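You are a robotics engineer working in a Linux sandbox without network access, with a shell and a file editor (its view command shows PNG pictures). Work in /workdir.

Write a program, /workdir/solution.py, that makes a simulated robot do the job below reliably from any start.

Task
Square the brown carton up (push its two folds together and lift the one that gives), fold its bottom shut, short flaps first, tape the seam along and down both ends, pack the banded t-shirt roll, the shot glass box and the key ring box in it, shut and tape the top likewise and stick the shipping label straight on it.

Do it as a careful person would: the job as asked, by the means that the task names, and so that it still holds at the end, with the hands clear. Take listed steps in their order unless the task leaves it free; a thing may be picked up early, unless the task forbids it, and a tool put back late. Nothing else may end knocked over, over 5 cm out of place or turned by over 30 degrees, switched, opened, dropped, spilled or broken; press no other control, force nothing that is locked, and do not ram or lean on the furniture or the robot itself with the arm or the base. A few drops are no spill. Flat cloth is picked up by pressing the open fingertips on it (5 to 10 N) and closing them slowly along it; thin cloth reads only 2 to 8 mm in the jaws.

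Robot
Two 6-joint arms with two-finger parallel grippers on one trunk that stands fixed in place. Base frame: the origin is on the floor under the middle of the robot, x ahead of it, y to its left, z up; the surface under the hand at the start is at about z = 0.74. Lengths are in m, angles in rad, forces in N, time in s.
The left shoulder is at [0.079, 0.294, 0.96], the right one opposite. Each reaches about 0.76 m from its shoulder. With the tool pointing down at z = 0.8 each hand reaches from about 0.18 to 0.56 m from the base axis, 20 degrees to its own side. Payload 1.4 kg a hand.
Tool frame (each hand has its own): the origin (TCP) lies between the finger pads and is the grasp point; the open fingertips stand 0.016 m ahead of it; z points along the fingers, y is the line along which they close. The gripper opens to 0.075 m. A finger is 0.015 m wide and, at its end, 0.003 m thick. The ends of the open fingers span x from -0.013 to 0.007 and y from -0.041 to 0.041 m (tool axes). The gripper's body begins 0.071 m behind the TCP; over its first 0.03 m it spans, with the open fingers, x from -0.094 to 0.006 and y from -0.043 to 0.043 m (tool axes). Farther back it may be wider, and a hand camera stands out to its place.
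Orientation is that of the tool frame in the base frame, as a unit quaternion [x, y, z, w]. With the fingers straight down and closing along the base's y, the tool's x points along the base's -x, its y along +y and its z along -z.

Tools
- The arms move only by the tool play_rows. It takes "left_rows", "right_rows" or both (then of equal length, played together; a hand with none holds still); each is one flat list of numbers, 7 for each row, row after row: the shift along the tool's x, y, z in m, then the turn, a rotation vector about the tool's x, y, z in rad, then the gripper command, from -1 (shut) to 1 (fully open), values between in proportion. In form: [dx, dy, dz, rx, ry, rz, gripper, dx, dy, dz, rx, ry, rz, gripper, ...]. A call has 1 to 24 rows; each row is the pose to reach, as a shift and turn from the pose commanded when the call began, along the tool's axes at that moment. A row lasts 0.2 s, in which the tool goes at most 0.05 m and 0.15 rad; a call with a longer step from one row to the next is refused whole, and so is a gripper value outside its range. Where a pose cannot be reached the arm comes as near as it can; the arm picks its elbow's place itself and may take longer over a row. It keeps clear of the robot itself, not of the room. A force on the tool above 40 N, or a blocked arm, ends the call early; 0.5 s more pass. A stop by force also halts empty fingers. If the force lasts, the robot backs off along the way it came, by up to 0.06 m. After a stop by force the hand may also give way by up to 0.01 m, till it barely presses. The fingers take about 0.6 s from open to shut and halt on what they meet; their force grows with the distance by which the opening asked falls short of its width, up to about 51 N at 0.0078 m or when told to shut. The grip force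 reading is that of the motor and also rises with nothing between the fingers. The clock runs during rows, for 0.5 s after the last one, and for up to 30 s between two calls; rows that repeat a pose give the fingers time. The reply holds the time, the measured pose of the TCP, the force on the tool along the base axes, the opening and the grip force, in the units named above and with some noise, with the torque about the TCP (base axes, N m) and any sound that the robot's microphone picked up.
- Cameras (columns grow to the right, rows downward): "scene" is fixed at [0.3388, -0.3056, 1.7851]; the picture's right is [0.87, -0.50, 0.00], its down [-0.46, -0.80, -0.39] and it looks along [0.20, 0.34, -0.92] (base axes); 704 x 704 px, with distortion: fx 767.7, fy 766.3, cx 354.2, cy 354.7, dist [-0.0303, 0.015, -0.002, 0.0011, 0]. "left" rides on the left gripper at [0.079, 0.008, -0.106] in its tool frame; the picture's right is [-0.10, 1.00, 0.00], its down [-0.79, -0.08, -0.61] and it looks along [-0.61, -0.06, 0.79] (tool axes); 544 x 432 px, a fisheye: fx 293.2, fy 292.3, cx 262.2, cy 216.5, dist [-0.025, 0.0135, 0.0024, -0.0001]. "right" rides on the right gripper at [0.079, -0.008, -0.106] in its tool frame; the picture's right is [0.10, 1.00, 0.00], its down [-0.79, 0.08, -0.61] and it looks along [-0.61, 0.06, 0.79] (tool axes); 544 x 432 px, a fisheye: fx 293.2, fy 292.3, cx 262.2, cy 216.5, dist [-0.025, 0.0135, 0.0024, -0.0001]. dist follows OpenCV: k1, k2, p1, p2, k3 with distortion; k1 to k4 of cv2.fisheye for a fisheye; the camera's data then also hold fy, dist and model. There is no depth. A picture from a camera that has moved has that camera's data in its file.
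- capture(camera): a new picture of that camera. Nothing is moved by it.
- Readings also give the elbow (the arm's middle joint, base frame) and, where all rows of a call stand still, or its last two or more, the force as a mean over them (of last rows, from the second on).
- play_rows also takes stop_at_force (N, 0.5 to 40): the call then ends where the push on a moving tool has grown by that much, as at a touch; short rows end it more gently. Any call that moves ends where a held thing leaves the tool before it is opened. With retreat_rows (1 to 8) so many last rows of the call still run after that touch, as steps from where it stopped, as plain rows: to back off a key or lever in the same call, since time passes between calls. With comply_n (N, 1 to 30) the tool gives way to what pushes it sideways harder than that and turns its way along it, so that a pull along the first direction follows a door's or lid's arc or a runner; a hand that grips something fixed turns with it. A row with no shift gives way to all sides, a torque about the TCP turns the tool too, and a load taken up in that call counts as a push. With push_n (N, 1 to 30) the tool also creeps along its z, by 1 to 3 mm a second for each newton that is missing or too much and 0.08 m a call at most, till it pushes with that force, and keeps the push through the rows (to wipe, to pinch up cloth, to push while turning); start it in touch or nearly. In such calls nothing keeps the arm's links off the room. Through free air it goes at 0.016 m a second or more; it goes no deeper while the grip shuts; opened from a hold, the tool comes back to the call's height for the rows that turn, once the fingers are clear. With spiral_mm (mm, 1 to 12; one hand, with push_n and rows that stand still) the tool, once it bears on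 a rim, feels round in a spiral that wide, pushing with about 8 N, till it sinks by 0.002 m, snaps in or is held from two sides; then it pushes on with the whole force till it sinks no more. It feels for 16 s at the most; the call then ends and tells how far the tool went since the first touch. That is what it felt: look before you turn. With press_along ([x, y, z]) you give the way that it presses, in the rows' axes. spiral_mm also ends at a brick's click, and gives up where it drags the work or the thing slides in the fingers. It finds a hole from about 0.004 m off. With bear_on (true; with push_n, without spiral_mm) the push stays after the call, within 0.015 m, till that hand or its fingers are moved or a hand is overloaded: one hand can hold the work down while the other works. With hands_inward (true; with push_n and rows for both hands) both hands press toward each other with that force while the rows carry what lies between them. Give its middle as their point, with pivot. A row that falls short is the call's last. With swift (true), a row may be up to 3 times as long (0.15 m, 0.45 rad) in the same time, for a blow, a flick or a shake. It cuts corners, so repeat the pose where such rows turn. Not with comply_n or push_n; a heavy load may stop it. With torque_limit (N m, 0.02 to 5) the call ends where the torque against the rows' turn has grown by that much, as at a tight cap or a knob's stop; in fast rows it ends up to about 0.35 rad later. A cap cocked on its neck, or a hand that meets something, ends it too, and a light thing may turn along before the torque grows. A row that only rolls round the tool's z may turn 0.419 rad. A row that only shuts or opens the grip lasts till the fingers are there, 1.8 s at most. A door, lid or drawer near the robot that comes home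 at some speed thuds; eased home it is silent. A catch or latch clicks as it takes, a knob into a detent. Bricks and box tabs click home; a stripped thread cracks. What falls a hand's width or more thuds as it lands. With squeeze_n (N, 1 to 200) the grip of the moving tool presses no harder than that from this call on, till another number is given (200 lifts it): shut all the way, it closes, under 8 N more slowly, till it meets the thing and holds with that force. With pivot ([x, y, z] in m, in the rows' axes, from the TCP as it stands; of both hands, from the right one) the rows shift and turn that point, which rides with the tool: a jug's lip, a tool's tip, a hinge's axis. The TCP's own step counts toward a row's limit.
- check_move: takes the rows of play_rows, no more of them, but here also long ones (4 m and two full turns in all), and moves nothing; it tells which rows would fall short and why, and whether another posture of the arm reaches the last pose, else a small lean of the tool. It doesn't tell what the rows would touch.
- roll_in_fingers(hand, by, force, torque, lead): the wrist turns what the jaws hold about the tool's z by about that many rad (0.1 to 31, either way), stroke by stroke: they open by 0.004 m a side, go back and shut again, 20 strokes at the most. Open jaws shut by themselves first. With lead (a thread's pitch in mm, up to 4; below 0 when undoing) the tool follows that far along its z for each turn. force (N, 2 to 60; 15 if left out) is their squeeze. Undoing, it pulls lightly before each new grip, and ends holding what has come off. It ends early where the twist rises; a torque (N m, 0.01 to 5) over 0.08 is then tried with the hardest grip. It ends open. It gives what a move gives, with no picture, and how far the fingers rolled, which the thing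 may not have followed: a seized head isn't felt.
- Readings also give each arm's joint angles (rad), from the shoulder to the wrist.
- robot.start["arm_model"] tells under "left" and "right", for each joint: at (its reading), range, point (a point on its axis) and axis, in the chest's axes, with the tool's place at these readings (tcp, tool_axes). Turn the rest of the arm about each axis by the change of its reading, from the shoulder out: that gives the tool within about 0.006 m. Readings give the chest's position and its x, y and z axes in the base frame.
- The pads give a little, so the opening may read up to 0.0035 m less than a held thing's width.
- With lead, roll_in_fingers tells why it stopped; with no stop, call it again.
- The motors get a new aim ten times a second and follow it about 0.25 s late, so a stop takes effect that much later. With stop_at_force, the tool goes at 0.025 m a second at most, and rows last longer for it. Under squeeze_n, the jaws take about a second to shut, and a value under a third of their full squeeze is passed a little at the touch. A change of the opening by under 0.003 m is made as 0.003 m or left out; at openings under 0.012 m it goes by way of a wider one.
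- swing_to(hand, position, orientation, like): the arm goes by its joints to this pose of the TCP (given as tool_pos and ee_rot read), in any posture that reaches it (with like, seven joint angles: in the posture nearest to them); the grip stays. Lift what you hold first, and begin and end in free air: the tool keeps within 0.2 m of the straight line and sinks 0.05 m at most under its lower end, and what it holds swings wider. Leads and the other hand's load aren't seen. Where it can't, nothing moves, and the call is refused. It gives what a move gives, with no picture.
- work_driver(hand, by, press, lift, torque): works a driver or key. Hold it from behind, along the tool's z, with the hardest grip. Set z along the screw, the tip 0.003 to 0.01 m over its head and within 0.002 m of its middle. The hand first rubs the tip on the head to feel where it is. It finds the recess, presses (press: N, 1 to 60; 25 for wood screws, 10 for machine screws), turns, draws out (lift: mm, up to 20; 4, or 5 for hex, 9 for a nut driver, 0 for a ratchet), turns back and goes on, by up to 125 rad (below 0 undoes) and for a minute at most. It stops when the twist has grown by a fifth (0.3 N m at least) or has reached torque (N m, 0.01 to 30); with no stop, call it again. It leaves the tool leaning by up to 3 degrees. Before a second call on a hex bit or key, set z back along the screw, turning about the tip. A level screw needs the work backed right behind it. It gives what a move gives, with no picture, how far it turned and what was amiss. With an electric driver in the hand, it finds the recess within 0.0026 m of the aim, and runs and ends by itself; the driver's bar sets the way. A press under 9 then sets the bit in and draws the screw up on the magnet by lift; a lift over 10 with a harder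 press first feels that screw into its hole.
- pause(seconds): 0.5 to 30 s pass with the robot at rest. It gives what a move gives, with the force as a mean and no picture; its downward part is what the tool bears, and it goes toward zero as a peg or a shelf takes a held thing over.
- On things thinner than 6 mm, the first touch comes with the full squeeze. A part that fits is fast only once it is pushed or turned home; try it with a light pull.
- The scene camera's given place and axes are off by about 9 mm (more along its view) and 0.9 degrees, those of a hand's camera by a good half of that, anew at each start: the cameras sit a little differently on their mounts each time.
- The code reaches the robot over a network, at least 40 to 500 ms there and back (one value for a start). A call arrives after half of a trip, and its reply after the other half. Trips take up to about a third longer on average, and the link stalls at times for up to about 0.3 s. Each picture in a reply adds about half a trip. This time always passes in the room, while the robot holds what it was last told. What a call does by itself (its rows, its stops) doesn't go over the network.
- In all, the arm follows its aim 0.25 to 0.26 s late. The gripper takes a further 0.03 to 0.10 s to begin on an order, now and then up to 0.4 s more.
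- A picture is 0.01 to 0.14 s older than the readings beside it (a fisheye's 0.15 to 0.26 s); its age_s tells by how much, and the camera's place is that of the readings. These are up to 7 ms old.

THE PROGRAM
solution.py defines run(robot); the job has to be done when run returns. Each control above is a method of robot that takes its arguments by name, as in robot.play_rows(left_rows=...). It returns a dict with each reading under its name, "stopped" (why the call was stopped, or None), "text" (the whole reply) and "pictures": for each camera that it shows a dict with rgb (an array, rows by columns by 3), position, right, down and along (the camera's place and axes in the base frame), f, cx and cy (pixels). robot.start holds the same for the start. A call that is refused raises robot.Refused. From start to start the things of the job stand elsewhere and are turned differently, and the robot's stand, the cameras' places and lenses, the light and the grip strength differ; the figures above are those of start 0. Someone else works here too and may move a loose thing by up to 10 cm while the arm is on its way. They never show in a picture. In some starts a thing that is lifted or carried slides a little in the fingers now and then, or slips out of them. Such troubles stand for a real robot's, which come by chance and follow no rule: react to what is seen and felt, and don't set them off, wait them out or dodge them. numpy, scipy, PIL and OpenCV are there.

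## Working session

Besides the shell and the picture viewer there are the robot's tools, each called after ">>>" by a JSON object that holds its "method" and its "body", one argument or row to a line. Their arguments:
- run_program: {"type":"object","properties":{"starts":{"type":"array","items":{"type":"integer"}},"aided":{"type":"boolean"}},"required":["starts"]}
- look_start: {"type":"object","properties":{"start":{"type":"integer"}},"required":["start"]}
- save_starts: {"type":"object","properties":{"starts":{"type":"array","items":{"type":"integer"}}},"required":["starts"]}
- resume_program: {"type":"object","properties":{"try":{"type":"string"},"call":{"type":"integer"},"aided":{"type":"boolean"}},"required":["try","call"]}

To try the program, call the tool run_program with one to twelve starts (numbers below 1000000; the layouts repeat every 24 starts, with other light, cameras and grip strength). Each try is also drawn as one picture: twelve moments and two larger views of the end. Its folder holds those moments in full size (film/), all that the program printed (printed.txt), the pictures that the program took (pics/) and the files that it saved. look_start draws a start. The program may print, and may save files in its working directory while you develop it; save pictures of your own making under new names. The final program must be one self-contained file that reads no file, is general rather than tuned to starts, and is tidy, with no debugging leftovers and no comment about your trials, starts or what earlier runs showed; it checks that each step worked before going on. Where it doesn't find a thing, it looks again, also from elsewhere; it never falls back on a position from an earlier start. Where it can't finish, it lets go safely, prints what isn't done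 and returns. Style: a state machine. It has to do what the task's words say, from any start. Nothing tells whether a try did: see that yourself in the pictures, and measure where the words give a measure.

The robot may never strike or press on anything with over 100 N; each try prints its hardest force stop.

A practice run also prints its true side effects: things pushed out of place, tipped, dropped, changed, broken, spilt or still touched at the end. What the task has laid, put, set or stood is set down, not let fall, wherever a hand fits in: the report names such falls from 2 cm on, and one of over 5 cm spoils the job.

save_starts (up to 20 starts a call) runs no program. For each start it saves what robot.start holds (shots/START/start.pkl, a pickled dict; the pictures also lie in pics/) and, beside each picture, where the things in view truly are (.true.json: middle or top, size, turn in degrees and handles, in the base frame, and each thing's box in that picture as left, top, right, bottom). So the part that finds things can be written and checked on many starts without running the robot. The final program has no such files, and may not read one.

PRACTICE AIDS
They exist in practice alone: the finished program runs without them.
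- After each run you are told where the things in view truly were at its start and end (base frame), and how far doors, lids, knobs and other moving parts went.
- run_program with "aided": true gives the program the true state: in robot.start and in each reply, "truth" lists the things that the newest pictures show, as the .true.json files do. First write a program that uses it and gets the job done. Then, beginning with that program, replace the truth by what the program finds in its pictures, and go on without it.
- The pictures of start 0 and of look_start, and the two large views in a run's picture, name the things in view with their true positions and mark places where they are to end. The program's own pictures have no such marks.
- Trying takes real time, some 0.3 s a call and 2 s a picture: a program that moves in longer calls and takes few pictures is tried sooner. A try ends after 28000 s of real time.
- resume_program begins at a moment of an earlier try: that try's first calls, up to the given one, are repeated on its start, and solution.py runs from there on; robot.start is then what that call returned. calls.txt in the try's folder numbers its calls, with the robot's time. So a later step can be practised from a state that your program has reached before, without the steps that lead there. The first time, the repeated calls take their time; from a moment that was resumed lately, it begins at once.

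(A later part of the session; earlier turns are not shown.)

View /workdir/tmp/m2.png

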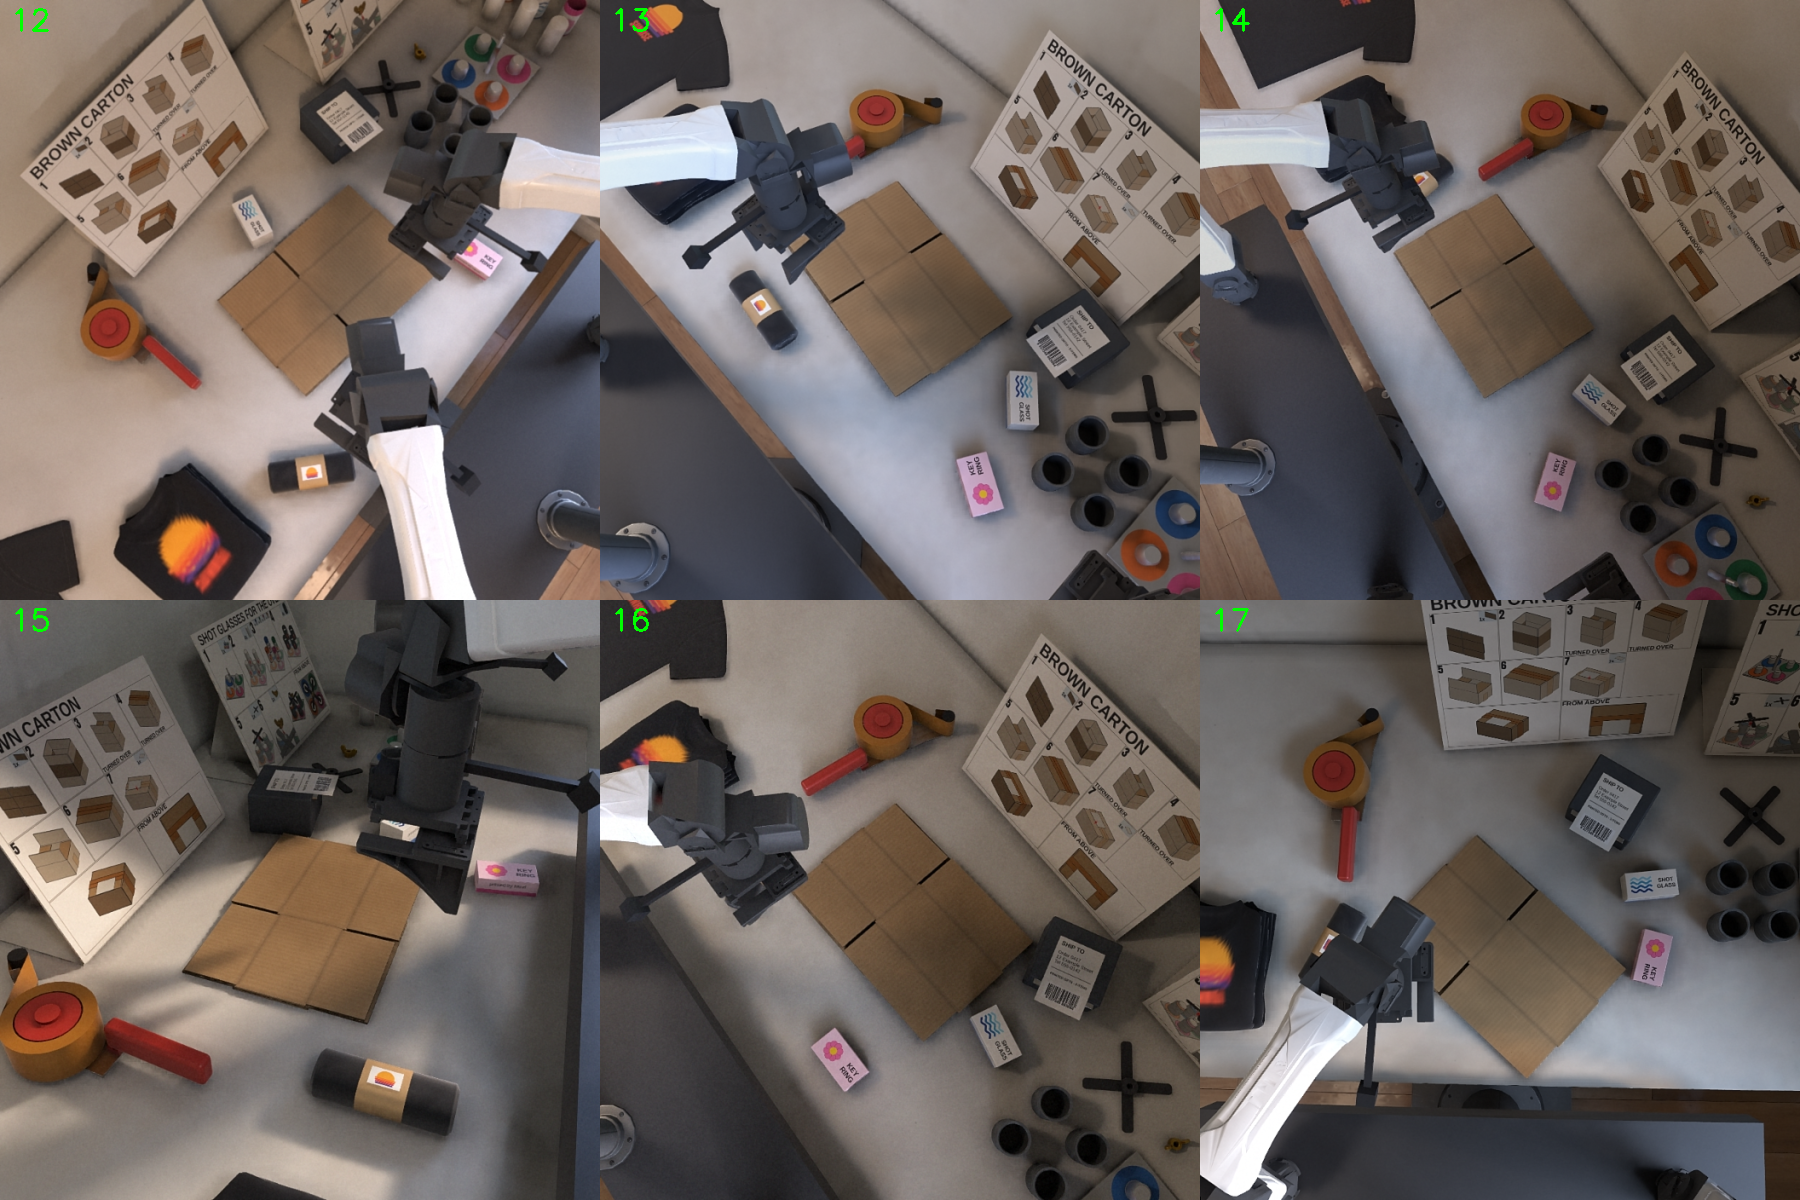

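```bash
cd /workdir; cat > tmp/tab.py <<'E'
import json,pickle,numpy as np
names=set()
for s in range(24):
    T={}
    for c in ['scene','left','right']:
        for t in json.load(open(f'shots/{s}/pics/000_{c}.true.json'))['things']:
            T.setdefault(t['name'],t); names.add(t['name'])
    d=pickle.load(open(f'shots/{s}/start.pkl','rb'))
    def f(n):
        t=T.get(n)
        if not t: return '-'
        c=t.get('centre',t.get('top'))
        return '%.2f,%.2f/%d'%(c[0],c[1],t.get('yaw'))
    print(s,'in',f('brown carton inside'),'roll',f('banded t-shirt roll'),'shot',f('shot glass box'),'key',f('key ring box'),'lab',f('shipping label'),'cam',np.round(d['pictures']['scene']['position'],2),'chz',d['chest position'][2], 'tz',T['key ring box']['foot_top_z'][0])
print(names)
for s in (1,2):
  for t in json.load(open(f'shots/{s}/pics/000_scene.true.json'))['things']:
    if 'carton' in t['name']: print(t)
E
python3 tmp/tab.py
```

```text
0 in 0.52,0.14/-118 roll 0.37,0.31/27 shot 0.53,-0.23/-144 key 0.30,-0.12/166 lab 0.70,-0.10/-119 cam [ 0.34 -0.31  1.79] chz 0.96 tz 0.74
1 in 0.51,0.17/-107 roll 0.43,0.37/81 shot 0.59,-0.17/-99 key 0.41,-0.13/-25 lab 0.68,-0.15/-90 cam [ 0.37 -0.22  1.82] chz 0.9599 tz 0.74
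2 in 0.42,0.05/-74 roll 0.31,0.28/-67 shot 0.51,-0.25/134 key 0.27,-0.15/75 lab 0.65,-0.24/-104 cam [ 0.32 -0.1   1.86] chz 0.96 tz 0.74
3 in 0.46,0.01/-82 roll 0.34,0.23/-50 shot 0.32,-0.15/37 key 0.55,-0.32/132 lab 0.70,-0.29/-102 cam [ 0.36 -0.09  1.86] chz 0.9599 tz 0.74
4 in 0.44,0.10/-61 roll 0.43,0.37/175 shot 0.58,-0.21/-84 key 0.39,-0.16/72 lab 0.71,-0.18/-84 cam [0.39 0.32 1.77] chz 0.96 tz 0.74
5 in 0.43,0.19/-86 roll 0.30,0.06/-91 shot 0.47,-0.14/-164 key 0.30,-0.18/-123 lab 0.62,-0.12/-90 cam [ 0.26 -0.17  1.74] chz 0.9599 tz 0.74
6 in 0.44,0.14/-12 roll 0.42,0.40/-89 shot 0.53,-0.16/93 key 0.23,-0.01/-16 lab 0.64,-0.14/-82 cam [ 0.34 -0.09  1.83] chz 0.9601 tz 0.74
7 in 0.47,0.06/-90 roll 0.28,0.07/82 shot 0.35,-0.31/-91 key 0.30,-0.13/-100 lab 0.49,-0.28/-103 cam [ 0.09 -0.21  1.98] chz 0.9601 tz 0.74
8 in 0.40,0.11/-97 roll 0.33,0.33/118 shot 0.49,-0.22/16 key 0.33,-0.23/-64 lab 0.60,-0.23/-83 cam [ 0.19 -0.18  1.78] chz 0.9599 tz 0.74
9 in 0.38,0.06/-54 roll 0.29,0.29/-150 shot 0.25,-0.23/134 key 0.28,-0.10/159 lab 0.65,-0.21/-116 cam [ 0.23 -0.05  1.74] chz 0.96 tz 0.74
10 in 0.39,0.06/-99 roll 0.41,0.26/131 shot 0.32,-0.25/1 key 0.46,-0.31/31 lab 0.70,-0.30/-103 cam [ 0.18 -0.33  2.08] chz 0.9601 tz 0.74
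11 in 0.45,0.10/-98 roll 0.33,0.26/63 shot 0.49,-0.21/-81 key 0.30,-0.21/-166 lab 0.62,-0.25/-53 cam [ 0.3  -0.11  1.8 ] chz 0.96 tz 0.74
12 in 0.46,-0.01/-98 roll 0.30,0.20/-132 shot 0.69,-0.10/157 key 0.31,-0.32/-178 lab 0.66,-0.37/-101 cam [0.34 0.18 1.76] chz 0.9598 tz 0.74
13 in 0.50,0.18/-98 roll 0.31,0.22/-97 shot 0.53,-0.20/-136 key 0.38,-0.25/62 lab 0.64,-0.19/-101 cam [ 0.21 -0.26  1.74] chz 0.96 tz 0.74
14 in 0.42,0.17/-88 roll 0.45,0.38/15 shot 0.53,-0.19/-73 key 0.38,-0.27/40 lab 0.64,-0.20/-86 cam [ 0.3  -0.23  1.78] chz 0.9599 tz 0.74
15 in 0.46,0.03/-90 roll 0.33,0.23/-179 shot 0.43,-0.30/-111 key 0.26,-0.22/-169 lab 0.62,-0.30/-80 cam [0.27 0.65 1.33] chz 0.96 tz 0.74
16 in 0.47,0.09/-86 roll 0.35,0.25/-142 shot 0.50,-0.23/-102 key 0.28,-0.11/-89 lab 0.65,-0.23/-63 cam [ 0.34 -0.21  1.8 ] chz 0.9599 tz 0.74
17 in 0.43,0.06/-132 roll 0.42,0.26/152 shot 0.54,-0.28/-83 key 0.41,-0.29/166 lab 0.66,-0.20/-120 cam [ 0.36 -0.04  1.82] chz 0.9599 tz 0.74
18 in 0.45,0.05/162 roll 0.34,0.31/33 shot 0.27,-0.15/-15 key 0.53,-0.22/140 lab 0.65,-0.15/-78 cam [ 0.27 -0.27  1.79] chz 0.9602 tz 0.74
19 in 0.31,0.09/-116 roll 0.44,0.29/1 shot 0.41,-0.23/-164 key 0.59,-0.01/-12 lab 0.60,-0.26/-106 cam [ 0.13 -0.13  1.74] chz 0.9599 tz 0.74
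20 in 0.46,0.10/-91 roll 0.25,0.26/-138 shot 0.41,-0.25/-49 key 0.28,-0.08/-60 lab 0.61,-0.24/-63 cam [ 0.32 -0.11  1.78] chz 0.9598 tz 0.74
21 in 0.45,0.11/-69 roll 0.30,0.32/-118 shot 0.38,-0.12/1 key 0.53,-0.22/67 lab 0.65,-0.19/-94 cam [0.18 0.   1.81] chz 0.96 tz 0.74
22 in 0.47,0.14/-113 roll 0.27,0.28/89 shot 0.50,-0.22/-95 key 0.36,-0.14/-72 lab 0.59,-0.18/-110 cam [ 0.33 -0.07  1.75] chz 0.9599 tz 0.74
23 in 0.49,0.15/-105 roll 0.37,0.35/17 shot 0.29,-0.11/-66 key 0.47,-0.16/-14 lab 0.60,-0.22/-92 cam [ 0.01 -0.35  1.63] chz 0.9599 tz 0.74
{'brown carton left top flap', 'brown carton right top flap', 'brown carton right wall', 'banded t-shirt roll', 'white shot glass', 'brown carton left bottom flap', 'brown carton back top flap', 'shot glass box', 'red tape gun', 'silicone wrap', 'label feeder', 'brown carton back bottom flap', 'brown carton inside', 'folded printed t-shirt', 'brown carton', 'brown carton front top flap', 'brown carton back wall', 'brown carton right bottom flap', 'key ring box', 'shipping label', 'brown carton left wall', 'brown carton front bottom flap', 'oven rack'}
{'name': 'brown carton inside', 'top': [0.511, 0.166, 0.818], 'size': [0.198, 0.138], 'yaw': -107.0}
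{'name': 'brown carton left bottom flap', 'centre': [0.481, 0.207, 0.748], 'handles': [[0.445, 0.192, 0.749]], 'moves': 'turns', 'axis': [-0.29, -0.95, 0.03], 'pivot': [0.517, 0.195, 0.748], 'now': 0.0, 'shut_open': [90.0, 0.0], 'box': [246, 276, 314, 373]}
{'name': 'brown carton front bottom flap', 'centre': [0.468, 0.179, 0.742], 'handles': [[0.45, 0.22, 0.742]], 'moves': 'turns', 'axis': [0.29, 0.96, 0.0], 'pivot': [0.505, 0.168, 0.742], 'now': 0.0, 'shut_open': [90.0, 0.0], 'box': [244, 286, 312, 378]}
{'name': 'brown carton back bottom flap', 'centre': [0.424, 0.036, 0.751], 'handles': [[0.386, 0.012, 0.751]], 'moves': 'turns', 'axis': [-0.29, -0.96, 0.0], 'pivot': [0.461, 0.024, 0.751], 'now': 0.0, 'shut_open': [90.0, 0.0], 'box': [260, 367, 341, 519]}
{'name': 'brown carton left wall', 'centre': [0.562, 0.182, 0.748], 'moves': 'turns', 'axis': [-0.96, 0.29, 0.0], 'pivot': [0.54, 0.11, 0.749], 'now': 2.0, 'shut_open': [90.0, 0.0], 'box': [295, 262, 380, 364]}
{'name': 'brown carton inside', 'top': [0.416, 0.046, 0.818], 'size': [0.198, 0.138], 'yaw': -74.0}
{'name': 'brown carton left bottom flap', 'centre': [0.369, 0.064, 0.748], 'handles': [[0.347, 0.032, 0.749]], 'moves': 'turns', 'axis': [0.28, -0.96, 0.03], 'pivot': [0.406, 0.075, 0.748], 'now': 0.0, 'shut_open': [90.0, 0.0], 'box': [209, 413, 322, 481]}
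{'name': 'brown carton front bottom flap', 'centre': [0.374, 0.034, 0.742], 'handles': [[0.336, 0.058, 0.742]], 'moves': 'turns', 'axis': [-0.28, 0.96, 0.0], 'pivot': [0.41, 0.045, 0.742], 'now': 0.0, 'shut_open': [90.0, 0.0], 'box': [208, 430, 353, 494]}
{'name': 'brown carton left wall', 'centre': [0.45, 0.088, 0.748], 'moves': 'turns', 'axis': [-0.96, -0.28, 0.0], 'pivot': [0.472, 0.016, 0.749], 'now': 2.0, 'shut_open': [90.0, 0.0], 'box': [252, 351, 339, 428]}
{'name': 'brown carton left top flap', 'centre': [0.532, 0.112, 0.748], 'handles': [[0.561, 0.12, 0.748]], 'moves': 'turns', 'axis': [-0.28, 0.96, -0.03], 'pivot': [0.495, 0.101, 0.748], 'now': 0.0, 'shut_open': [90.0, 0.0], 'box': [248, 291, 349, 362]}
{'name': 'brown carton front top flap', 'centre': [0.544, 0.084, 0.742], 'handles': [[0.573, 0.092, 0.742]], 'moves': 'turns', 'axis': [0.28, -0.96, 0.0], 'pivot': [0.508, 0.073, 0.742], 'now': 0.0, 'shut_open': [90.0, 0.0], 'box': [252, 289, 353, 361]}
```

```bash
cd /workdir; cat > tmp/tab2.py <<'E'
import json,pickle,numpy as np
seen=set()
for s in range(24):
    for c in ['scene','left','right']:
        for t in json.load(open(f'shots/{s}/pics/000_{c}.true.json'))['things']:
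            if t['name'] in('brown carton','red tape gun','label feeder','folded printed t-shirt'):
                t.pop('box',None)
                if (s,t['name']) not in seen: print(s,t)
                seen.add((s,t['name']))
E
python3 tmp/tab2.py | cut -c1-260 | head -50; cat > solution.py <<'E'
def run(robot):
    print([m for m in dir(robot) if not m.startswith('_')])
    for t in robot.start.get('truth',[]): print(t)
    r=robot.capture(camera='scene')
    print(r.keys()); print(r['text'])
E
```

```text
4 {'name': 'brown carton', 'centre': [0.483, 0.122, 0.742], 'size': [0.21, 0.101, 0.004], 'yaw': -61.0, 'tilt': 0, 'foot_top_z': [0.74, 0.743]}
6 {'name': 'brown carton', 'centre': [0.447, 0.187, 0.742], 'size': [0.21, 0.101, 0.004], 'yaw': -12.0, 'tilt': 0, 'foot_top_z': [0.74, 0.743]}
7 {'name': 'label feeder', 'centre': [0.517, -0.286, 0.777], 'size': [0.12, 0.118, 0.075], 'yaw': -103.0, 'tilt': 0, 'foot_top_z': [0.74, 0.815]}
7 {'name': 'red tape gun', 'centre': [0.557, 0.26, 0.769], 'size': [0.307, 0.125, 0.058], 'yaw': 4.0, 'tilt': 0, 'foot_top_z': [0.74, 0.798], 'handles': [[0.465, 0.237, 0.769]]}
7 {'name': 'folded printed t-shirt', 'centre': [0.338, 0.466, 0.792], 'size': [0.189, 0.229, 0.021], 'yaw': -90.0, 'tilt': 0, 'foot_top_z': [0.782, 0.802]}
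9 {'name': 'brown carton', 'centre': [0.42, 0.081, 0.742], 'size': [0.21, 0.101, 0.004], 'yaw': -54.0, 'tilt': 0, 'foot_top_z': [0.74, 0.743]}
12 {'name': 'brown carton', 'centre': [0.505, -0.02, 0.742], 'size': [0.21, 0.101, 0.004], 'yaw': -98.0, 'tilt': 0, 'foot_top_z': [0.74, 0.743]}
15 {'name': 'brown carton', 'centre': [0.503, 0.026, 0.742], 'size': [0.21, 0.101, 0.004], 'yaw': -90.0, 'tilt': 0, 'foot_top_z': [0.74, 0.743]}
19 {'name': 'label feeder', 'centre': [0.624, -0.265, 0.777], 'size': [0.12, 0.118, 0.075], 'yaw': -106.0, 'tilt': 0, 'foot_top_z': [0.74, 0.815]}
20 {'name': 'label feeder', 'centre': [0.633, -0.234, 0.777], 'size': [0.12, 0.118, 0.075], 'yaw': -63.0, 'tilt': 0, 'foot_top_z': [0.74, 0.815]}
21 {'name': 'brown carton', 'centre': [0.49, 0.123, 0.742], 'size': [0.21, 0.101, 0.004], 'yaw': -69.0, 'tilt': 0, 'foot_top_z': [0.74, 0.743]}
```

>>> {"method": "run_program", "body": {
  "starts": [2],
  "aided": true
}}

```text
start 2: the program ran to its end; ended at 0 s after 1 calls; force stops 0; side effects: none; picture: runs/003_start2/film.png
truly, at the start (base frame, m): banded t-shirt roll middle [0.31, 0.284, 0.76], turned -67.0 degrees; brown carton inside top [0.416, 0.046, 0.818], turned -74.0 degrees; shot glass box middle [0.509, -0.247, 0.762], turned 134.0 degrees; key ring box middle [0.267, -0.152, 0.753], turned 75.0 degrees; shipping label middle [0.649, -0.244, 0.815], turned -104.0 degrees; brown carton left bottom flap middle [0.369, 0.064, 0.748], turned to 0.0 degrees (shut 90.0, open 0.0); silicone wrap middle [0.422, -0.448, 0.772], turned -90.0 degrees; brown carton front bottom flap middle [0.374, 0.034, 0.742], turned to 0.0 degrees (shut 90.0, open 0.0); brown carton left wall middle [0.45, 0.088, 0.748],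 turned to 2.0 degrees (shut 90.0, open 0.0); oven rack middle [0.482, -0.59, 0.799], turned -90.0 degrees; white shot glass middle [0.417, -0.726, 0.78], turned -90.0 degrees; silicone wrap middle [0.422, -0.365, 0.772], turned -90.0 degrees; silicone wrap middle [0.505, -0.448, 0.772], turned -90.0 degrees; brown carton left top flap middle [0.532, 0.112, 0.748], turned to 0.0 degrees (shut 90.0, open 0.0); brown carton front top flap middle [0.544, 0.084, 0.742], turned to 0.0 degrees (shut 90.0, open 0.0); silicone wrap middle [0.505, -0.365, 0.772], turned -90.0 degrees
truly, at the end (base frame, m): banded t-shirt roll middle [0.31, 0.284, 0.76], turned -67.0 degrees; brown carton inside top [0.416, 0.046, 0.818], turned -74.0 degrees; shot glass box middle [0.509, -0.247, 0.762], turned 134.0 degrees; key ring box middle [0.267, -0.152, 0.753], turned 75.0 degrees; shipping label middle [0.649, -0.244, 0.815], turned -104.0 degrees; brown carton left bottom flap middle [0.369, 0.064, 0.748], turned to 0.0 degrees (shut 90.0, open 0.0); silicone wrap middle [0.422, -0.448, 0.772], turned -90.0 degrees; brown carton front bottom flap middle [0.374, 0.034, 0.742], turned to 0.0 degrees (shut 90.0, open 0.0); brown carton left wall middle [0.45, 0.088, 0.748], turned to 2.0 degrees (shut 90.0, open 0.0); oven rack middle [0.482, -0.59, 0.799], turned -90.0 degrees; white shot glass middle [0.417, -0.726, 0.78], turned -90.0 degrees; silicone wrap middle [0.422, -0.365, 0.772], turned -90.0 degrees; silicone wrap middle [0.505, -0.448, 0.772], turned -90.0 degrees; brown carton left top flap middle [0.532, 0.112, 0.748], turned to 0.0 degrees (shut 90.0, open 0.0); brown carton front top flap middle [0.544, 0.084, 0.742], turned to 0.0 degrees (shut 90.0, open 0.0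); silicone wrap middle [0.505, -0.365, 0.772], turned -90.0 degrees
truly, parts that move: brown carton left bottom flap turns from 90 (shut) to 0 (open) degrees: 0 at the start, 0 to 0 on the way, 0 at the end; brown carton front bottom flap turns from 90 (shut) to 0 (open) degrees: 0 at the start, 0 to 0 on the way, 0 at the end; brown carton left wall turns from 90 (shut) to 0 (open) degrees: 2 at the start, 2 to 2 on the way, 2 at the end; brown carton left top flap turns from 90 (shut) to 0 (open) degrees: 0 at the start, 0 to 0 on the way, 0 at the end; brown carton front top flap turns from 90 (shut) to 0 (open) degrees: 0 at the start, 0 to 0 on the way, 0 at the end
, 0.818], 'size': [0.198, 0.138], 'yaw': -74.0}
{'name': 'shot glass box', 'centre': [0.509, -0.247, 0.762], 'size': [0.088, 0.045, 0.045], 'yaw': 134.0, 'tilt': 0, 'foot_top_z': [0.74, 0.785]}
{'name': 'key ring box', 'centre': [0.267, -0.152, 0.753], 'size': [0.09, 0.05, 0.026], 'yaw': 75.0, 'tilt': 0, 'foot_top_z': [0.74, 0.766]}
{'name': 'shipping label', 'centre': [0.649, -0.244, 0.815], 'size': [0.076, 0.114, 0.0], 'yaw': -104.0, 'tilt': 0, 'foot_top_z': [0.814, 0.816]}
{'name': 'brown carton left bottom flap', 'centre': [0.369, 0.064, 0.748], 'handles': [[0.347, 0.032, 0.749]], 'moves': 'turns', 'axis': [0.28, -0.96, 0.03], 'pivot': [0.406, 0.075, 0.748], 'now': 0.0, 'shut_open': [90.0, 0.0]}
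{'name': 'silicone wrap', 'centre': [0.422, -0.448, 0.772], 'size': [0.052, 0.051, 0.064], 'yaw': -90.0, 'tilt': 0, 'foot_top_z': [0.74, 0.804]}
{'name': 'brown carton front bottom flap', 'centre': [0.374, 0.034, 0.742], 'handles': [[0.336, 0.058, 0.742]], 'moves': 'turns', 'axis': [-0.28, 0.96, 0.0], 'pivot': [0.41, 0.045, 0.742], 'now': 0.0, 'shut_open': [90.0, 0.0]}
{'name': 'brown carton left wall', 'centre': [0.45, 0.088, 0.748], 'moves': 'turns', 'axis': [-0.96, -0.28, 0.0], 'pivot': [0.472, 0.016, 0.749], 'now': 2.0, 'shut_open': [90.0, 0.0]}
{'name': 'oven rack', 'centre': [0.482, -0.59, 0.799], 'size': [0.17, 0.17, 0.118], 'yaw': -90.0, 'tilt': 0, 'foot_top_z': [0.74, 0.858]}
{'name': 'white shot glass', 'centre': [0.417, -0.726, 0.78], 'size': [0.038, 0.038, 0.08], 'yaw': -90.0, 'tilt': 0, 'foot_top_z': [0.74, 0.82]}
{'name': 'silicone wrap', 'centre': [0.422, -0.365, 0.772], 'size': [0.052, 0.051, 0.064], 'yaw': -90.0, 'tilt': 0, 'foot_top_z': [0.74, 0.804]}
{'name': 'silicone wrap', 'centre': [0.505, -0.448, 0.772], 'size': [0.052, 0.051, 0.064], 'yaw': -90.0, 'tilt': 0, 'foot_top_z': [0.74, 0.804]}
{'name': 'brown carton left top flap', 'centre': [0.532, 0.112, 0.748], 'handles': [[0.561, 0.12, 0.748]], 'moves': 'turns', 'axis': [-0.28, 0.96, -0.03], 'pivot': [0.495, 0.101, 0.748], 'now': 0.0, 'shut_open': [90.0, 0.0]}
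{'name': 'brown carton front top flap', 'centre': [0.544, 0.084, 0.742], 'handles': [[0.573, 0.092, 0.742]], 'moves': 'turns', 'axis': [0.28, -0.96, 0.0], 'pivot': [0.508, 0.073, 0.742], 'now': 0.0, 'shut_open': [90.0, 0.0]}
{'name': 'silicone wrap', 'centre': [0.505, -0.365, 0.772], 'size': [0.052, 0.051, 0.064], 'yaw': -90.0, 'tilt': 0, 'foot_top_z': [0.74, 0.804]}
dict_keys(['stopped', 'text', 'taken', 'truth', 'pictures'])
taken
```

```bash
cd /workdir; ls -R runs | head -40; head -c 900 runs/003_start2/printed.txt; echo; cat runs/003_start2/calls.txt; pip list 2>/dev/null; which gcc g++ cc; python3 -c "
import pickle,numpy as np
for s in (0,5,15):
    d=pickle.load(open(f'shots/{s}/start.pkl','rb'))
    for h in ('left','right'):
        m=d['arm_model'][h]
        print(s,h,m['at'],m['point'][0],m['axis'][0], d['chest position'])
"
```

```text
runs:
003_start2

runs/003_start2:
calls.txt
film
film.png
pics
printed.txt
solution.py

runs/003_start2/film:
00_0s.png
01_0s.png
02_0s.png
03_0s.png
04_0s.png
05_0s.png
06_0s.png
07_0s.png
08_0s.png
09_0s.png
10_0s.png
11_0s.png

runs/003_start2/pics:
000_left.json
000_left.png
000_right.json
000_right.png
000_scene.json
000_scene.png
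001_scene.json
001_scene.png
['Refused', 'start']
{'name': 'banded t-shirt roll', 'centre': [0.31, 0.284, 0.76], 'size': [0.15, 0.054, 0.04], 'yaw': -67.0, 'tilt': 0, 'foot_top_z': [0.74, 0.78]}
{'name': 'brown carton inside', 'top': [0.416, 0.046, 0.818], 'size': [0.198, 0.138], 'yaw': -74.0}
{'name': 'shot glass box', 'centre': [0.509, -0.247, 0.762], 'size': [0.088, 0.045, 0.045], 'yaw': 134.0, 'tilt': 0, 'foot_top_z': [0.74, 0.785]}
{'name': 'key ring box', 'centre': [0.267, -0.152, 0.753], 'size': [0.09, 0.05, 0.026], 'yaw': 75.0, 'tilt': 0, 'foot_top_z': [0.74, 0.766]}
{'name': 'shipping label', 'centre': [0.649, -0.244, 0.815], 'size': [0.076, 0.114, 0.0], 'yaw': -104.0, 'tilt': 0, 'foot_top_z': [0.814, 0.816]}
{'name': 'brown carton left bottom flap', 'centre': [0.369, 0.064, 0.748], 'handles': [[0.347, 0.032, 0.749]], 'moves': 'turns', 'axis': [0.28, -0.96, 0.03], 'pivot': [0.406, 0.075, 0.748], 'now': 0.0,
1 0.1 s capture
0 left [0.29636, 0.26023, 0.0, 1.63101, 1.25297, 1.56434, 0.29636] [0.06, 0.3, -0.0409] [0.0, 0.0, -1.0] [0.0, -0.0001, 0.96]
0 right [-0.47962, 0.10524, 0.0, 1.82352, 1.21056, 1.58458, -0.47735] [0.06, -0.3, -0.0409] [0.0, 0.0, 1.0] [0.0, -0.0001, 0.96]
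5 left [0.20892, 0.13998, 0.0, 1.55073, 1.44758, 1.57551, 0.20961] [0.06, 0.3, -0.0409] [0.0, 0.0, -1.0] [0.0, -0.0, 0.9599]
5 right [-0.45955, 0.10647, 0.0, 1.82404, 1.21492, 1.58389, -0.45797] [0.06, -0.3, -0.0409] [0.0, 0.0, 1.0] [0.0, -0.0, 0.9599]
15 left [0.56688, 0.30927, 0.0, 1.55683, 1.28491, 1.56591, 0.56008] [0.06, 0.3, -0.0409] [0.0, 0.0, -1.0] [0.0, -0.0001, 0.96]
15 right [0.30002, 0.26616, 0.0, 1.62403, 1.25088, 1.56608, 0.30055] [0.06, -0.3, -0.0409] [0.0, 0.0, 1.0] [0.0, -0.0001, 0.96]which: no gcc in (/usr/local/sbin:/usr/local/bin:/usr/sbin:/usr/bin:/sbin:/bin)
which: no g++ in (/usr/local/sbin:/usr/local/bin:/usr/sbin:/usr/bin:/sbin:/bin)
which: no cc in (/usr/local/sbin:/usr/local/bin:/usr/sbin:/usr/bin:/sbin:/bin)
```

```bash
mkdir -p /workdir/dev; cd /workdir; cat > dev/kin.py <<'E'
import numpy as np
from scipy.spatial.transform import Rotation as Rot

UP = np.array([0.0, 0.0, 1.0])


def unit(v):
    v = np.asarray(v, float)
    return v / np.linalg.norm(v)


def rot(axis, angle):
    return Rot.from_rotvec(unit(axis) * angle).as_matrix()


def pose(p, R=None):
    T = np.eye(4)
    T[:3, 3] = p
    if R is not None:
        T[:3, :3] = R
    return T


def axes_zx(z, x):
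    """Rotation whose z is the given direction and whose x lies as near as can be to the second."""
    z = unit(z)
    x = unit(np.asarray(x, float) - np.dot(x, z) * z)
    return np.column_stack([x, np.cross(z, x), z])


def axes_zy(z, y):
    z = unit(z)
    y = unit(np.asarray(y, float) - np.dot(y, z) * z)
    return np.column_stack([np.cross(y, z), y, z])
E
python3 - <<'E'
import pickle,numpy as np,sys
sys.path.insert(0,'/workdir/dev')
from kin import *
np.set_printoptions(precision=4,suppress=True)
for s in (0,15):
  d=pickle.load(open(f'/workdir/shots/{s}/start.pkl','rb'))
  for h in ('left','right'):
    m=d['arm_model'][h]
    q=np.array([0,0,0,np.pi/2,0,np.pi/2,0])
    T=np.eye(4); out=[]
    for i in (0,1,3,4,5,6):
        p=np.array(m['point'][i]);a=np.array(m['axis'][i])
        out.append(((T@np.r_[p,1])[:3],T[:3,:3]@a))
        R=rot(a,q[i]-m['at'][i]); T=T@pose(p-R@p,R)
    E=T@pose(m['tcp'],np.array(m['tool_axes']).T)
    print(h); 
    if s==0:
      for o in out: print(*o)
    print(E[:3])
E
```

```text
left
[ 0.06    0.3    -0.0409] [ 0.  0. -1.]
[0.08   0.2999 0.    ] [-0.  1.  0.]
[0.08  0.3   0.264] [-0.  1. -0.]
[0.325 0.3   0.324] [-0.  1.  0.]
[0.399  0.3    0.3635] [-0.0001 -0.      1.    ]
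[0.4343 0.3    0.324 ] [-1.     -0.0001 -0.0001]
[[ 0.0001 -0.0001  1.      0.5653]
 [ 0.      1.      0.0001  0.3001]
 [-1.      0.0001  0.0001  0.28  ]]
right
[ 0.06   -0.3    -0.0409] [0. 0. 1.]
[ 0.08   -0.2999 -0.    ] [-0.0001  1.      0.    ]
[ 0.08  -0.3    0.264] [-0.0001  1.     -0.    ]
[ 0.325 -0.3    0.324] [-0.0001  1.     -0.    ]
[ 0.399  -0.3     0.3635] [ 0.0001  0.     -1.    ]
[ 0.4343 -0.2999  0.324 ] [ 1.     -0.      0.0001]
[[ 0.0002  0.      1.      0.5653]
 [-0.0001  1.     -0.     -0.3   ]
 [-1.     -0.      0.0001  0.28  ]]
left
[[ 0.0001  0.      1.      0.5652]
 [ 0.      1.      0.      0.3   ]
 [-1.      0.0001  0.0001  0.28  ]]
right
[[-0.0001 -0.      1.      0.5653]
 [ 0.      1.      0.     -0.2999]
 [-1.      0.     -0.0001  0.2799]]
```

```bash
cd /workdir; cat >> dev/kin.py <<'E'


def moved(T, shift):
    T = T.copy()
    T[:3, 3] += shift
    return T


def turned(T, axis, angle, about):
    R = rot(axis, angle)
    about = np.asarray(about, float)
    return pose(about - R @ about, R) @ T


def inv(T):
    return pose(-T[:3, :3].T @ T[:3, 3], T[:3, :3].T)


def apply(T, pts):
    return np.asarray(pts, float) @ T[:3, :3].T + T[:3, 3]


def gap(A, B):
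    """Distance and angle between two poses."""
    return np.linalg.norm(B[:3, 3] - A[:3, 3]), Rot.from_matrix(A[:3, :3].T @ B[:3, :3]).magnitude()


def blend(A, B, t):
    turn = Rot.from_matrix(A[:3, :3].T @ B[:3, :3]).as_rotvec()
    return pose(A[:3, 3] + t * (B[:3, 3] - A[:3, 3]), A[:3, :3] @ Rot.from_rotvec(t * turn).as_matrix())


SIDE = {"left": 1.0, "right": -1.0}
UPPER, FORE, FORE_BEND, WRIST = 0.264, float(np.hypot(0.245, 0.06)), float(np.arctan2(0.06, 0.245)), 0.074
WRIST_IN_TOOL = np.array([-0.044, 0.0, -0.1663])
LOW = np.array([-2.583, -1.536, 0.035, -1.536, 0.035, -2.059])
HIGH = np.array([3.019, 2.059, 3.054, 1.536, 3.107, 2.059])


def solve(hand, T):
    """Joint angles for a tool pose, the room left to the nearest limit (rad, below 0: out of reach), and the joints' places."""
    s = SIDE[hand]
    base = np.array([0.06, 0.3 * s, 0.96])
    wrist = T[:3, 3] + T[:3, :3] @ WRIST_IN_TOOL
    az = np.arctan2(wrist[1] - base[1], wrist[0] - base[0])
    out, side = np.array([np.cos(az), np.sin(az), 0.0]), np.array([-np.sin(az), np.cos(az), 0.0])
    z = T[:3, 2]
    yaw = np.arcsin(np.clip(z @ side, -1, 1))
    pitch = np.arctan2(-z[2], z @ out)
    if pitch < -1.6:
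        pitch += 2 * np.pi
    normal = np.sin(pitch) * out + np.cos(pitch) * UP
    shoulder = base + 0.02 * out
    knuckle = wrist - WRIST * (np.cos(pitch) * out - np.sin(pitch) * UP)
    r, h = (knuckle - shoulder) @ out, knuckle[2] - shoulder[2]
    far = np.hypot(r, h)
    bend = np.arccos(np.clip((far ** 2 - UPPER ** 2 - FORE ** 2) / (2 * UPPER * FORE), -1, 1))
    q2 = np.arctan2(r, h) - np.arctan2(FORE * np.sin(bend), UPPER + FORE * np.cos(bend))
    q3 = bend + FORE_BEND
    roll = np.arctan2(np.cross(-normal, T[:3, 0]) @ z, -normal @ T[:3, 0])
    q = np.array([-s * az, q2, q3, pitch - q2 - q3 + np.pi / 2, np.pi / 2 + s * yaw, -s * roll])
    room = min((q - LOW).min(), (HIGH - q).min(), 12.0 * (UPPER + FORE - far))
    elbow = shoulder + UPPER * (np.sin(q2) * out + np.cos(q2) * UP)
    return q, room, (shoulder, elbow, knuckle, wrist)
E
cat > dev/rig.py <<'E'
HANDS = ("left", "right")


class Rig:
    """The two arms, moved by absolute tool poses."""

    def __init__(self, robot):
        self.robot = robot
        self.last = robot.start
        self.cmd = {h: self.at(h) for h in HANDS}
        self.grip = {h: float(np.clip(self.last[h + "_finger_gap"] / 0.0375 - 1, -1, 1)) for h in HANDS}

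    def at(self, hand):
        return pose(self.last[hand + "_tool_pos"], Rot.from_quat(self.last[hand + "_ee_rot"]).as_matrix())

    def force(self, hand):
        return np.array(self.last[hand + "_force"])

    def opening(self, hand):
        return self.last[hand + "_finger_gap"]

    def rows(self, paths, grips=None, **options):
        """Plays equally long lists of poses; returns why it was stopped, or None."""
        grips = grips or {}
        n = len(next(iter(paths.values())))
        parts = -(-n // 24)
        size = -(-n // parts)
        for first in range(0, n, size):
            args = {}
            for h, path in paths.items():
                back, flat = inv(self.cmd[h]), []
                for k in range(first, min(n, first + size)):
                    D = back @ path[k]
                    self.grip[h] = float(grips[h][k]) if h in grips else self.grip[h]
                    flat += [*D[:3, 3], *Rot.from_matrix(D[:3, :3]).as_rotvec(), self.grip[h]]
                    self.cmd[h] = path[k]
                args[h + "_rows"] = [round(float(v), 6) for v in flat]
            self.last = self.robot.play_rows(**args, **options)
            if self.last["stopped"]:
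                for h in paths:
                    self.cmd[h] = self.at(h)
                return self.last["stopped"]
        return None

    def go(self, step=0.04, turn=0.14, hold=0, jaws=None, **kw):
        """Moves the named hands through their lists of poses together, at most `step` m and `turn` rad a row."""
        ways = {h: kw.pop(h) for h in HANDS if kw.get(h) is not None}
        kw = {k: v for k, v in kw.items() if k not in HANDS}
        ways = {h: [w] if isinstance(w, np.ndarray) else list(w) for h, w in ways.items()}
        for h, width in (jaws or {}).items():
            self.grip[h] = float(np.clip(width / 0.0375 - 1, -1, 1))
            ways.setdefault(h, [self.cmd[h]])
        legs = max(len(w) for w in ways.values())
        ways = {h: [self.cmd[h]] + w + [w[-1]] * (legs - len(w)) for h, w in ways.items()}
        paths = {h: [] for h in ways}
        for k in range(legs):
            gaps = [gap(w[k], w[k + 1]) for w in ways.values()]
            n = max(1, int(np.ceil(max(max(d / step, a / turn) for d, a in gaps) - 1e-6)))
            for h, w in ways.items():
                paths[h] += [blend(w[k], w[k + 1], (i + 1) / n) for i in range(n)]
        return self.rows({h: p + [p[-1]] * hold for h, p in paths.items()}, **kw)

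    def swing(self, hand, T):
        q = solve(hand, T)[0]
        self.last = self.robot.swing_to(hand=hand, position=[float(v) for v in T[:3, 3]],
                                        orientation=[float(v) for v in Rot.from_matrix(T[:3, :3]).as_quat()],
                                        like=[float(v) for v in np.insert(q, 2, 0.0)])
        self.cmd[hand] = self.at(hand) if self.last["stopped"] else T
        return self.last["stopped"]

    def picture(self, camera):
        reply = self.robot.capture(camera=camera)
        self.seen = reply
        return reply["pictures"][camera]
E
cat > dev/dbg.py <<'E'
import json, time
np.set_printoptions(precision=4, suppress=True, linewidth=200)
_log = open("log.txt", "a")
def log(*a):
    print(*a, file=_log, flush=True)
def truth(r):
    return {t["name"].replace("brown carton ", ""): t for t in r.get("truth", [])}
def st(g, tag=""):
    for h in HANDS:
        A = g.at(h); C = g.cmd[h]
        log(tag, h[0], "at", A[:3, 3], "err", np.round((A[:3, 3] - C[:3, 3]) * 1000, 1), "ang", np.round(np.degrees(Rot.from_matrix(A[:3, :3] @ C[:3, :3].T).as_rotvec()), 1), "F", g.force(h), "gap", g.opening(h), "stop", g.last["stopped"])
def look_pose(hand, eye, target, upv=(0, 0, 1)):
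    """tool pose so that the hand camera is at eye and looks at target"""
    s = SIDE[hand]
    al = unit([-0.6088, -0.0606 * s, 0.791]); ri = unit(np.array([-0.1 * s, 0.995, 0.0])); ri = unit(ri - (ri @ al) * al)
    C = pose([0.079, 0.008 * s, -0.106], np.column_stack([ri, np.cross(al, ri), al]))
    z = unit(np.array(target, float) - eye)
    W = pose(eye, axes_zy(z, np.array(upv, float)))
    return W @ inv(C)
E
cat > dev/mk.sh <<'E'
#!/bin/bash
# usage: mk.sh files...   -> /workdir/solution.py
cd /workdir/dev; cat kin.py rig.py dbg.py "$@" > ../solution.py; python3 -m py_compile ../solution.py
E
chmod +x dev/mk.sh
cat > dev/e1.py <<'E'
def run(robot):
    g = Rig(robot)
    for h in HANDS: log(solve(h, g.at(h))[0], robot.start[h + "_joint angles"])
    t0 = time.time()
    D = axes_zx([0, 0, -1], [-1, 0, 0])
    g.go(left=pose([0.40, 0.30, 0.90], D)); log(g.last["text"]); log(g.last.keys(), g.last["pictures"].keys(), time.time() - t0)
    st(g)
    g.picture("left"); log(g.seen["truth"])
    g.go(left=pose([0.50, 0.36, 0.86], D)); g.picture("left"); st(g)
    g.go(left=pose([0.50, 0.30, 0.86], axes_zx([0.4, 0, -1], [-1, 0, 0]))); g.picture("left"); st(g)
    log([t for t in g.seen["truth"] if "gun" in t["name"]])
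    g.go(left=pose([0.40, 0.15, 0.95], D))
    log(g.swing("right", pose([0.42, -0.1, 0.95], axes_zx([0.1, 1, -0.7], [0, 0, -1]))), g.last["text"]); st(g)
    g.picture("right"); g.picture("scene")
    log(time.time() - t0)
E
dev/mk.sh e1.py
```

```text
(no output)
```

>>> {"method": "run_program", "body": {
  "starts": [7],
  "aided": true
}}

```text
start 7: the program ran to its end; ended at 10 s after 10 calls; force stops 0; side effects: none; picture: runs/004_start7/film.png
truly, at the start (base frame, m): banded t-shirt roll middle [0.28, 0.068, 0.76], turned 82.0 degrees; brown carton inside top [0.467, 0.06, 0.818], turned -90.0 degrees; shot glass box middle [0.346, -0.31, 0.762], turned -91.0 degrees; key ring box middle [0.303, -0.128, 0.753], turned -100.0 degrees; shipping label middle [0.492, -0.28, 0.815], turned -103.0 degrees; brown carton left bottom flap middle [0.426, 0.09, 0.748], turned to 0.0 degrees (shut 90.0, open 0.0); brown carton front bottom flap middle [0.422, 0.06, 0.742], turned to 0.0 degrees (shut 90.0, open 0.0); brown carton back bottom flap middle [0.422, -0.09, 0.751], turned to 0.0 degrees (shut 90.0, open 0.0); brown carton left wall middle [0.511, 0.09, 0.748], turned to 2.0 degrees (shut 90.0, open 0.0); label feeder middle [0.517, -0.286, 0.777], turned -103.0 degrees; brown carton back wall middle [0.511, -0.09, 0.751], turned to 178.0 degrees (shut 90.0, open 0.0); silicone wrap middle [0.422, -0.415, 0.772], turned -90.0 degrees; red tape gun middle [0.557, 0.26, 0.769], turned 4.0 degrees; brown carton left top flap middle [0.596, 0.089, 0.748], turned to 0.0 degrees (shut 90.0, open 0.0); folded printed t-shirt middle [0.338, 0.466, 0.792], turned -90.0 degrees; brown carton front top flap middle [0.6, 0.059,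 0.742], turned to 0.0 degrees (shut 90.0, open 0.0)
truly, at the end (base frame, m): brown carton middle [0.511, 0.06, 0.742], turned -90.0 degrees; banded t-shirt roll middle [0.28, 0.068, 0.76], turned 82.0 degrees; brown carton inside top [0.467, 0.06, 0.818], turned -90.0 degrees; shot glass box middle [0.346, -0.31, 0.762], turned -91.0 degrees; key ring box middle [0.303, -0.128, 0.753], turned -100.0 degrees; shipping label middle [0.492, -0.28, 0.815], turned -103.0 degrees; brown carton back bottom flap middle [0.422, -0.09, 0.751], turned to 0.0 degrees (shut 90.0, open 0.0); brown carton left bottom flap middle [0.426, 0.09, 0.748], turned to 0.0 degrees (shut 90.0, open 0.0); brown carton back wall middle [0.511, -0.09, 0.751], turned to 178.0 degrees (shut 90.0, open 0.0); brown carton front bottom flap middle [0.422, 0.06, 0.742], turned to 0.0 degrees (shut 90.0, open 0.0); brown carton left wall middle [0.511, 0.09, 0.748], turned to 2.0 degrees (shut 90.0, open 0.0); brown carton back top flap middle [0.6, -0.091, 0.751], turned to 0.0 degrees (shut 90.0, open 0.0); label feeder middle [0.517, -0.286, 0.777], turned -103.0 degrees; red tape gun middle [0.557, 0.26, 0.769], turned 4.0 degrees; brown carton left top flap middle [0.596, 0.089, 0.748], turned to 0.0 degrees (shut 90.0, open 0.0); brown carton front top flap middle [0.6, 0.059, 0.742], turned to 0.0 degrees (shut 90.0, open 0.0)
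truly, parts that move: brown carton left bottom flap turns from 90 (shut) to 0 (open) degrees: 0 at the start, 0 to 0 on the way, 0 at the end; brown carton front bottom flap turns from 90 (shut) to 0 (open) degrees: 0 at the start, 0 to 0 on the way, 0 at the end; brown carton back bottom flap turns from 90 (shut) to 0 (open) degrees: 0 at the start, 0 to 0 on the way, 0 at the end; brown carton left wall turns from 90 (shut) to 0 (open) degrees: 2 at the start, 2 to 2 on the way, 2 at the end; brown carton back wall turns from 90 (shut) to 0 (open) degrees: 178 at the start, 178 to 178 on the way, 178 at the end; brown carton left top flap turns from 90 (shut) to 0 (open) degrees: 0 at the start, 0 to 0 on the way, 0 at the end; brown carton front top flap turns from 90 (shut) to 0 (open) degrees: 0 at the start, 0 to 0 on the way, 0 at the end; brown carton back top flap turns from 90 (shut) to 0 (open) degrees: 0 at the start, 0 to 0 on the way, 0 at the end
```

```bash
cd /workdir; ls runs/004_start7 runs/004_start7/pics; cut -c1-400 runs/004_start7/log.txt; cat > dev/mont.py <<'E'
#!/usr/bin/env python3
# mont.py out cols scale files...
import sys,cv2,numpy as np,os
out,cols,sc=sys.argv[1],int(sys.argv[2]),float(sys.argv[3]); fs=sys.argv[4:]
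ims=[]
for f in fs:
    im=cv2.imread(f); im=cv2.resize(im,None,fx=sc,fy=sc,interpolation=cv2.INTER_AREA if sc<1 else cv2.INTER_CUBIC)
    g=float(os.environ.get('GAMMA',1)); im=(255*(im/255.)**g).astype(np.uint8)
    cv2.putText(im,os.path.basename(f)[:-4],(5,16),0,0.5,(0,255,0),1); ims.append(im)
H=max(i.shape[0] for i in ims);W=max(i.shape[1] for i in ims)
ims=[cv2.copyMakeBorder(i,0,H-i.shape[0],0,W-i.shape[1],0) for i in ims]
while len(ims)%cols: ims.append(np.zeros_like(ims[0]))
cv2.imwrite('/workdir/tmp/'+out+'.png',np.vstack([np.hstack(ims[k:k+cols]) for k in range(0,len(ims),cols)]))
E
chmod +x dev/mont.py
```

```text
runs/004_start7:
calls.txt
film
film.png
log.txt
pics
printed.txt
solution.py

runs/004_start7/pics:
000_left.json
000_left.png
000_right.json
000_right.png
000_scene.json
000_scene.png
002_left.json
002_left.png
004_left.json
004_left.png
007_left.json
007_left.png
010_right.json
010_right.png
011_scene.json
011_scene.png
[0.5255 0.2439 1.5692 1.3183 1.5651 0.5235] [0.525, 0.244, 0.0, 1.569, 1.319, 1.564, 0.524]
[0.432  0.0939 1.6115 1.4363 1.5663 0.434 ] [0.431, 0.093, 0.0, 1.613, 1.436, 1.566, 0.433]
time: 1.8
left_tool_pos: [0.3961, 0.3002, 0.8998]
left_ee_rot: [0.001, 1.0, 0.001, 0.0]
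left_force: [-3.3, -0.1, -0.9]
left_ft_torque: [0.02, 0.03, 0.09]
left_finger_gap: 0.0749
left_grasp_force: 0.1
left_joint angles: [0.0, 0.45, 0.0, 1.592, 1.101, 1.573, -0.002]
left_elbow: [0.1949, 0.3, 1.198]
right_tool_pos: [0.2842, -0.1756, 1.0092]
right_ee_rot: [0.001, 1.0, 0.002, -0.001]
right_force: [-0.1, -0.8, 0.0]
right_ft_torque: [0.0, 0.03, -0.01]
right_finger_gap: 0.0749
right_grasp_force: 0.1
right_joint angles: [0.431, 0.093, 0.0, 1.613, 1.436, 1.566, 0.433]
right_elbow: [0.1009, -0.2809, 1.2232]
left joints allow a turn about the tool's z of: [2.094, -2.094]
chest position: [0.0001, -0.0, 0.9601]
chest axes: [[1.0, 0.0, 0.0], [0.0, 1.0, 0.0], [0.0, 0.0, 1.0]]
dict_keys(['stopped', 'text', 'time', 'left_tool_pos', 'left_ee_rot', 'left_force', 'left_ft_torque', 'left_finger_gap', 'left_grasp_force', 'left_joint angles', 'left_elbow', 'right_tool_pos', 'right_ee_rot', 'right_force', 'right_ft_torque', 'right_finger_gap', 'right_grasp_force', 'right_joint angles', 'right_elbow', "left joints allow a turn about the tool's z of", 'chest position', 'chest axe
 l at [0.3961 0.3002 0.8998] err [-3.9  0.2 -0.2] ang [ 0.1  0.  -0.1] F [-3.3 -0.1 -0.9] gap 0.0749 stop None
 r at [ 0.2842 -0.1756  1.0092] err [ 0.1 -0.1  0. ] ang [0. 0. 0.] F [-0.1 -0.8  0. ] gap 0.0749 stop None
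[{'name': 'brown carton', 'centre': [0.511, 0.06, 0.742], 'size': [0.21, 0.101, 0.004], 'yaw': -90.0, 'tilt': 0, 'foot_top_z': [0.74, 0.743]}, {'name': 'banded t-shirt roll', 'centre': [0.28, 0.068, 0.76], 'size': [0.15, 0.054, 0.04], 'yaw': 82.0, 'tilt': 0, 'foot_top_z': [0.74, 0.78]}, {'name': 'brown carton inside', 'top': [0.467, 0.06, 0.818], 'size': [0.198, 0.138], 'yaw': -90.0}, {'name': 'sh
 l at [0.5002 0.3583 0.8598] err [ 0.2 -1.7 -0.2] ang [ 0.2  0.1 -0.1] F [-12.2  -2.4  -2.1] gap 0.0749 stop None
 r at [ 0.2842 -0.1756  1.0092] err [ 0.1 -0.1  0. ] ang [0. 0. 0.] F [ 0.3 -0.7 -0.9] gap 0.0749 stop None
 l at [0.4994 0.3    0.8566] err [-0.6  0.  -3.4] ang [ 0.1  0.7 -0.1] F [ 8.1  0.5 -0.7] gap 0.0749 stop None
 r at [ 0.2842 -0.1756  1.0092] err [ 0.1 -0.1  0. ] ang [ 0.1 -0.  -0. ] F [1.2 0.  0.2] gap 0.0749 stop None
[{'name': 'red tape gun', 'centre': [0.557, 0.26, 0.769], 'size': [0.307, 0.125, 0.058], 'yaw': 4.0, 'tilt': 0, 'foot_top_z': [0.74, 0.798], 'handles': [[0.465, 0.237, 0.769]]}]
None time: 9.0
left_tool_pos: [0.4003, 0.1505, 0.9509]
left_ee_rot: [0.001, 1.0, 0.0, 0.002]
left_force: [-2.2, 2.2, -0.8]
left_ft_torque: [0.03, -0.06, 0.0]
left_finger_gap: 0.0749
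left_grasp_force: 0.1
left_joint angles: [0.372, 0.557, 0.0, 1.223, 1.358, 1.573, 0.37]
left_elbow: [0.2089, 0.242, 1.1838]
right_tool_pos: [0.4207, -0.0994, 0.9538]
right_ee_rot: [-0.597, 0.654, 0.308, 0.346]
right_force: [-4.0, 0.3, 1.5]
right_ft_torque: [-0.1, 0.06, -0.08]
right_finger_gap: 0.0749
right_grasp_force: 0.0
right_joint angles: [0.251, 0.241, 0.0, 1.833, 0.602, 0.691, -1.005]
right_elbow: [0.1411, -0.2791, 1.2159]
chest position: [0.0001, -0.0, 0.9601]
chest axes: [[1.0, 0.0, 0.0], [0.0, 1.0, 0.0], [0.0, 0.0, 1.0]]
 l at [0.4003 0.1505 0.9509] err [0.3 0.5 0.9] ang [-0.  -0.2 -0.1] F [-2.2  2.2 -0.8] gap 0.0749 stop None
 r at [ 0.4207 -0.0994  0.9538] err [0.7 0.6 3.8] ang [ 0.  -0.6  0.2] F [-4.   0.3  1.5] gap 0.0749 stop None
7.448354959487915
```

```bash
cd /workdir; GAMMA=0.7 dev/mont.py a 2 1.5 runs/004_start7/pics/{002_left,004_left,007_left,010_right}.png; sed -n 21p runs/004_start7/log.txt | tail -c 200
```

```text
chest position: [0.0001, -0.0, 0.9601]
```

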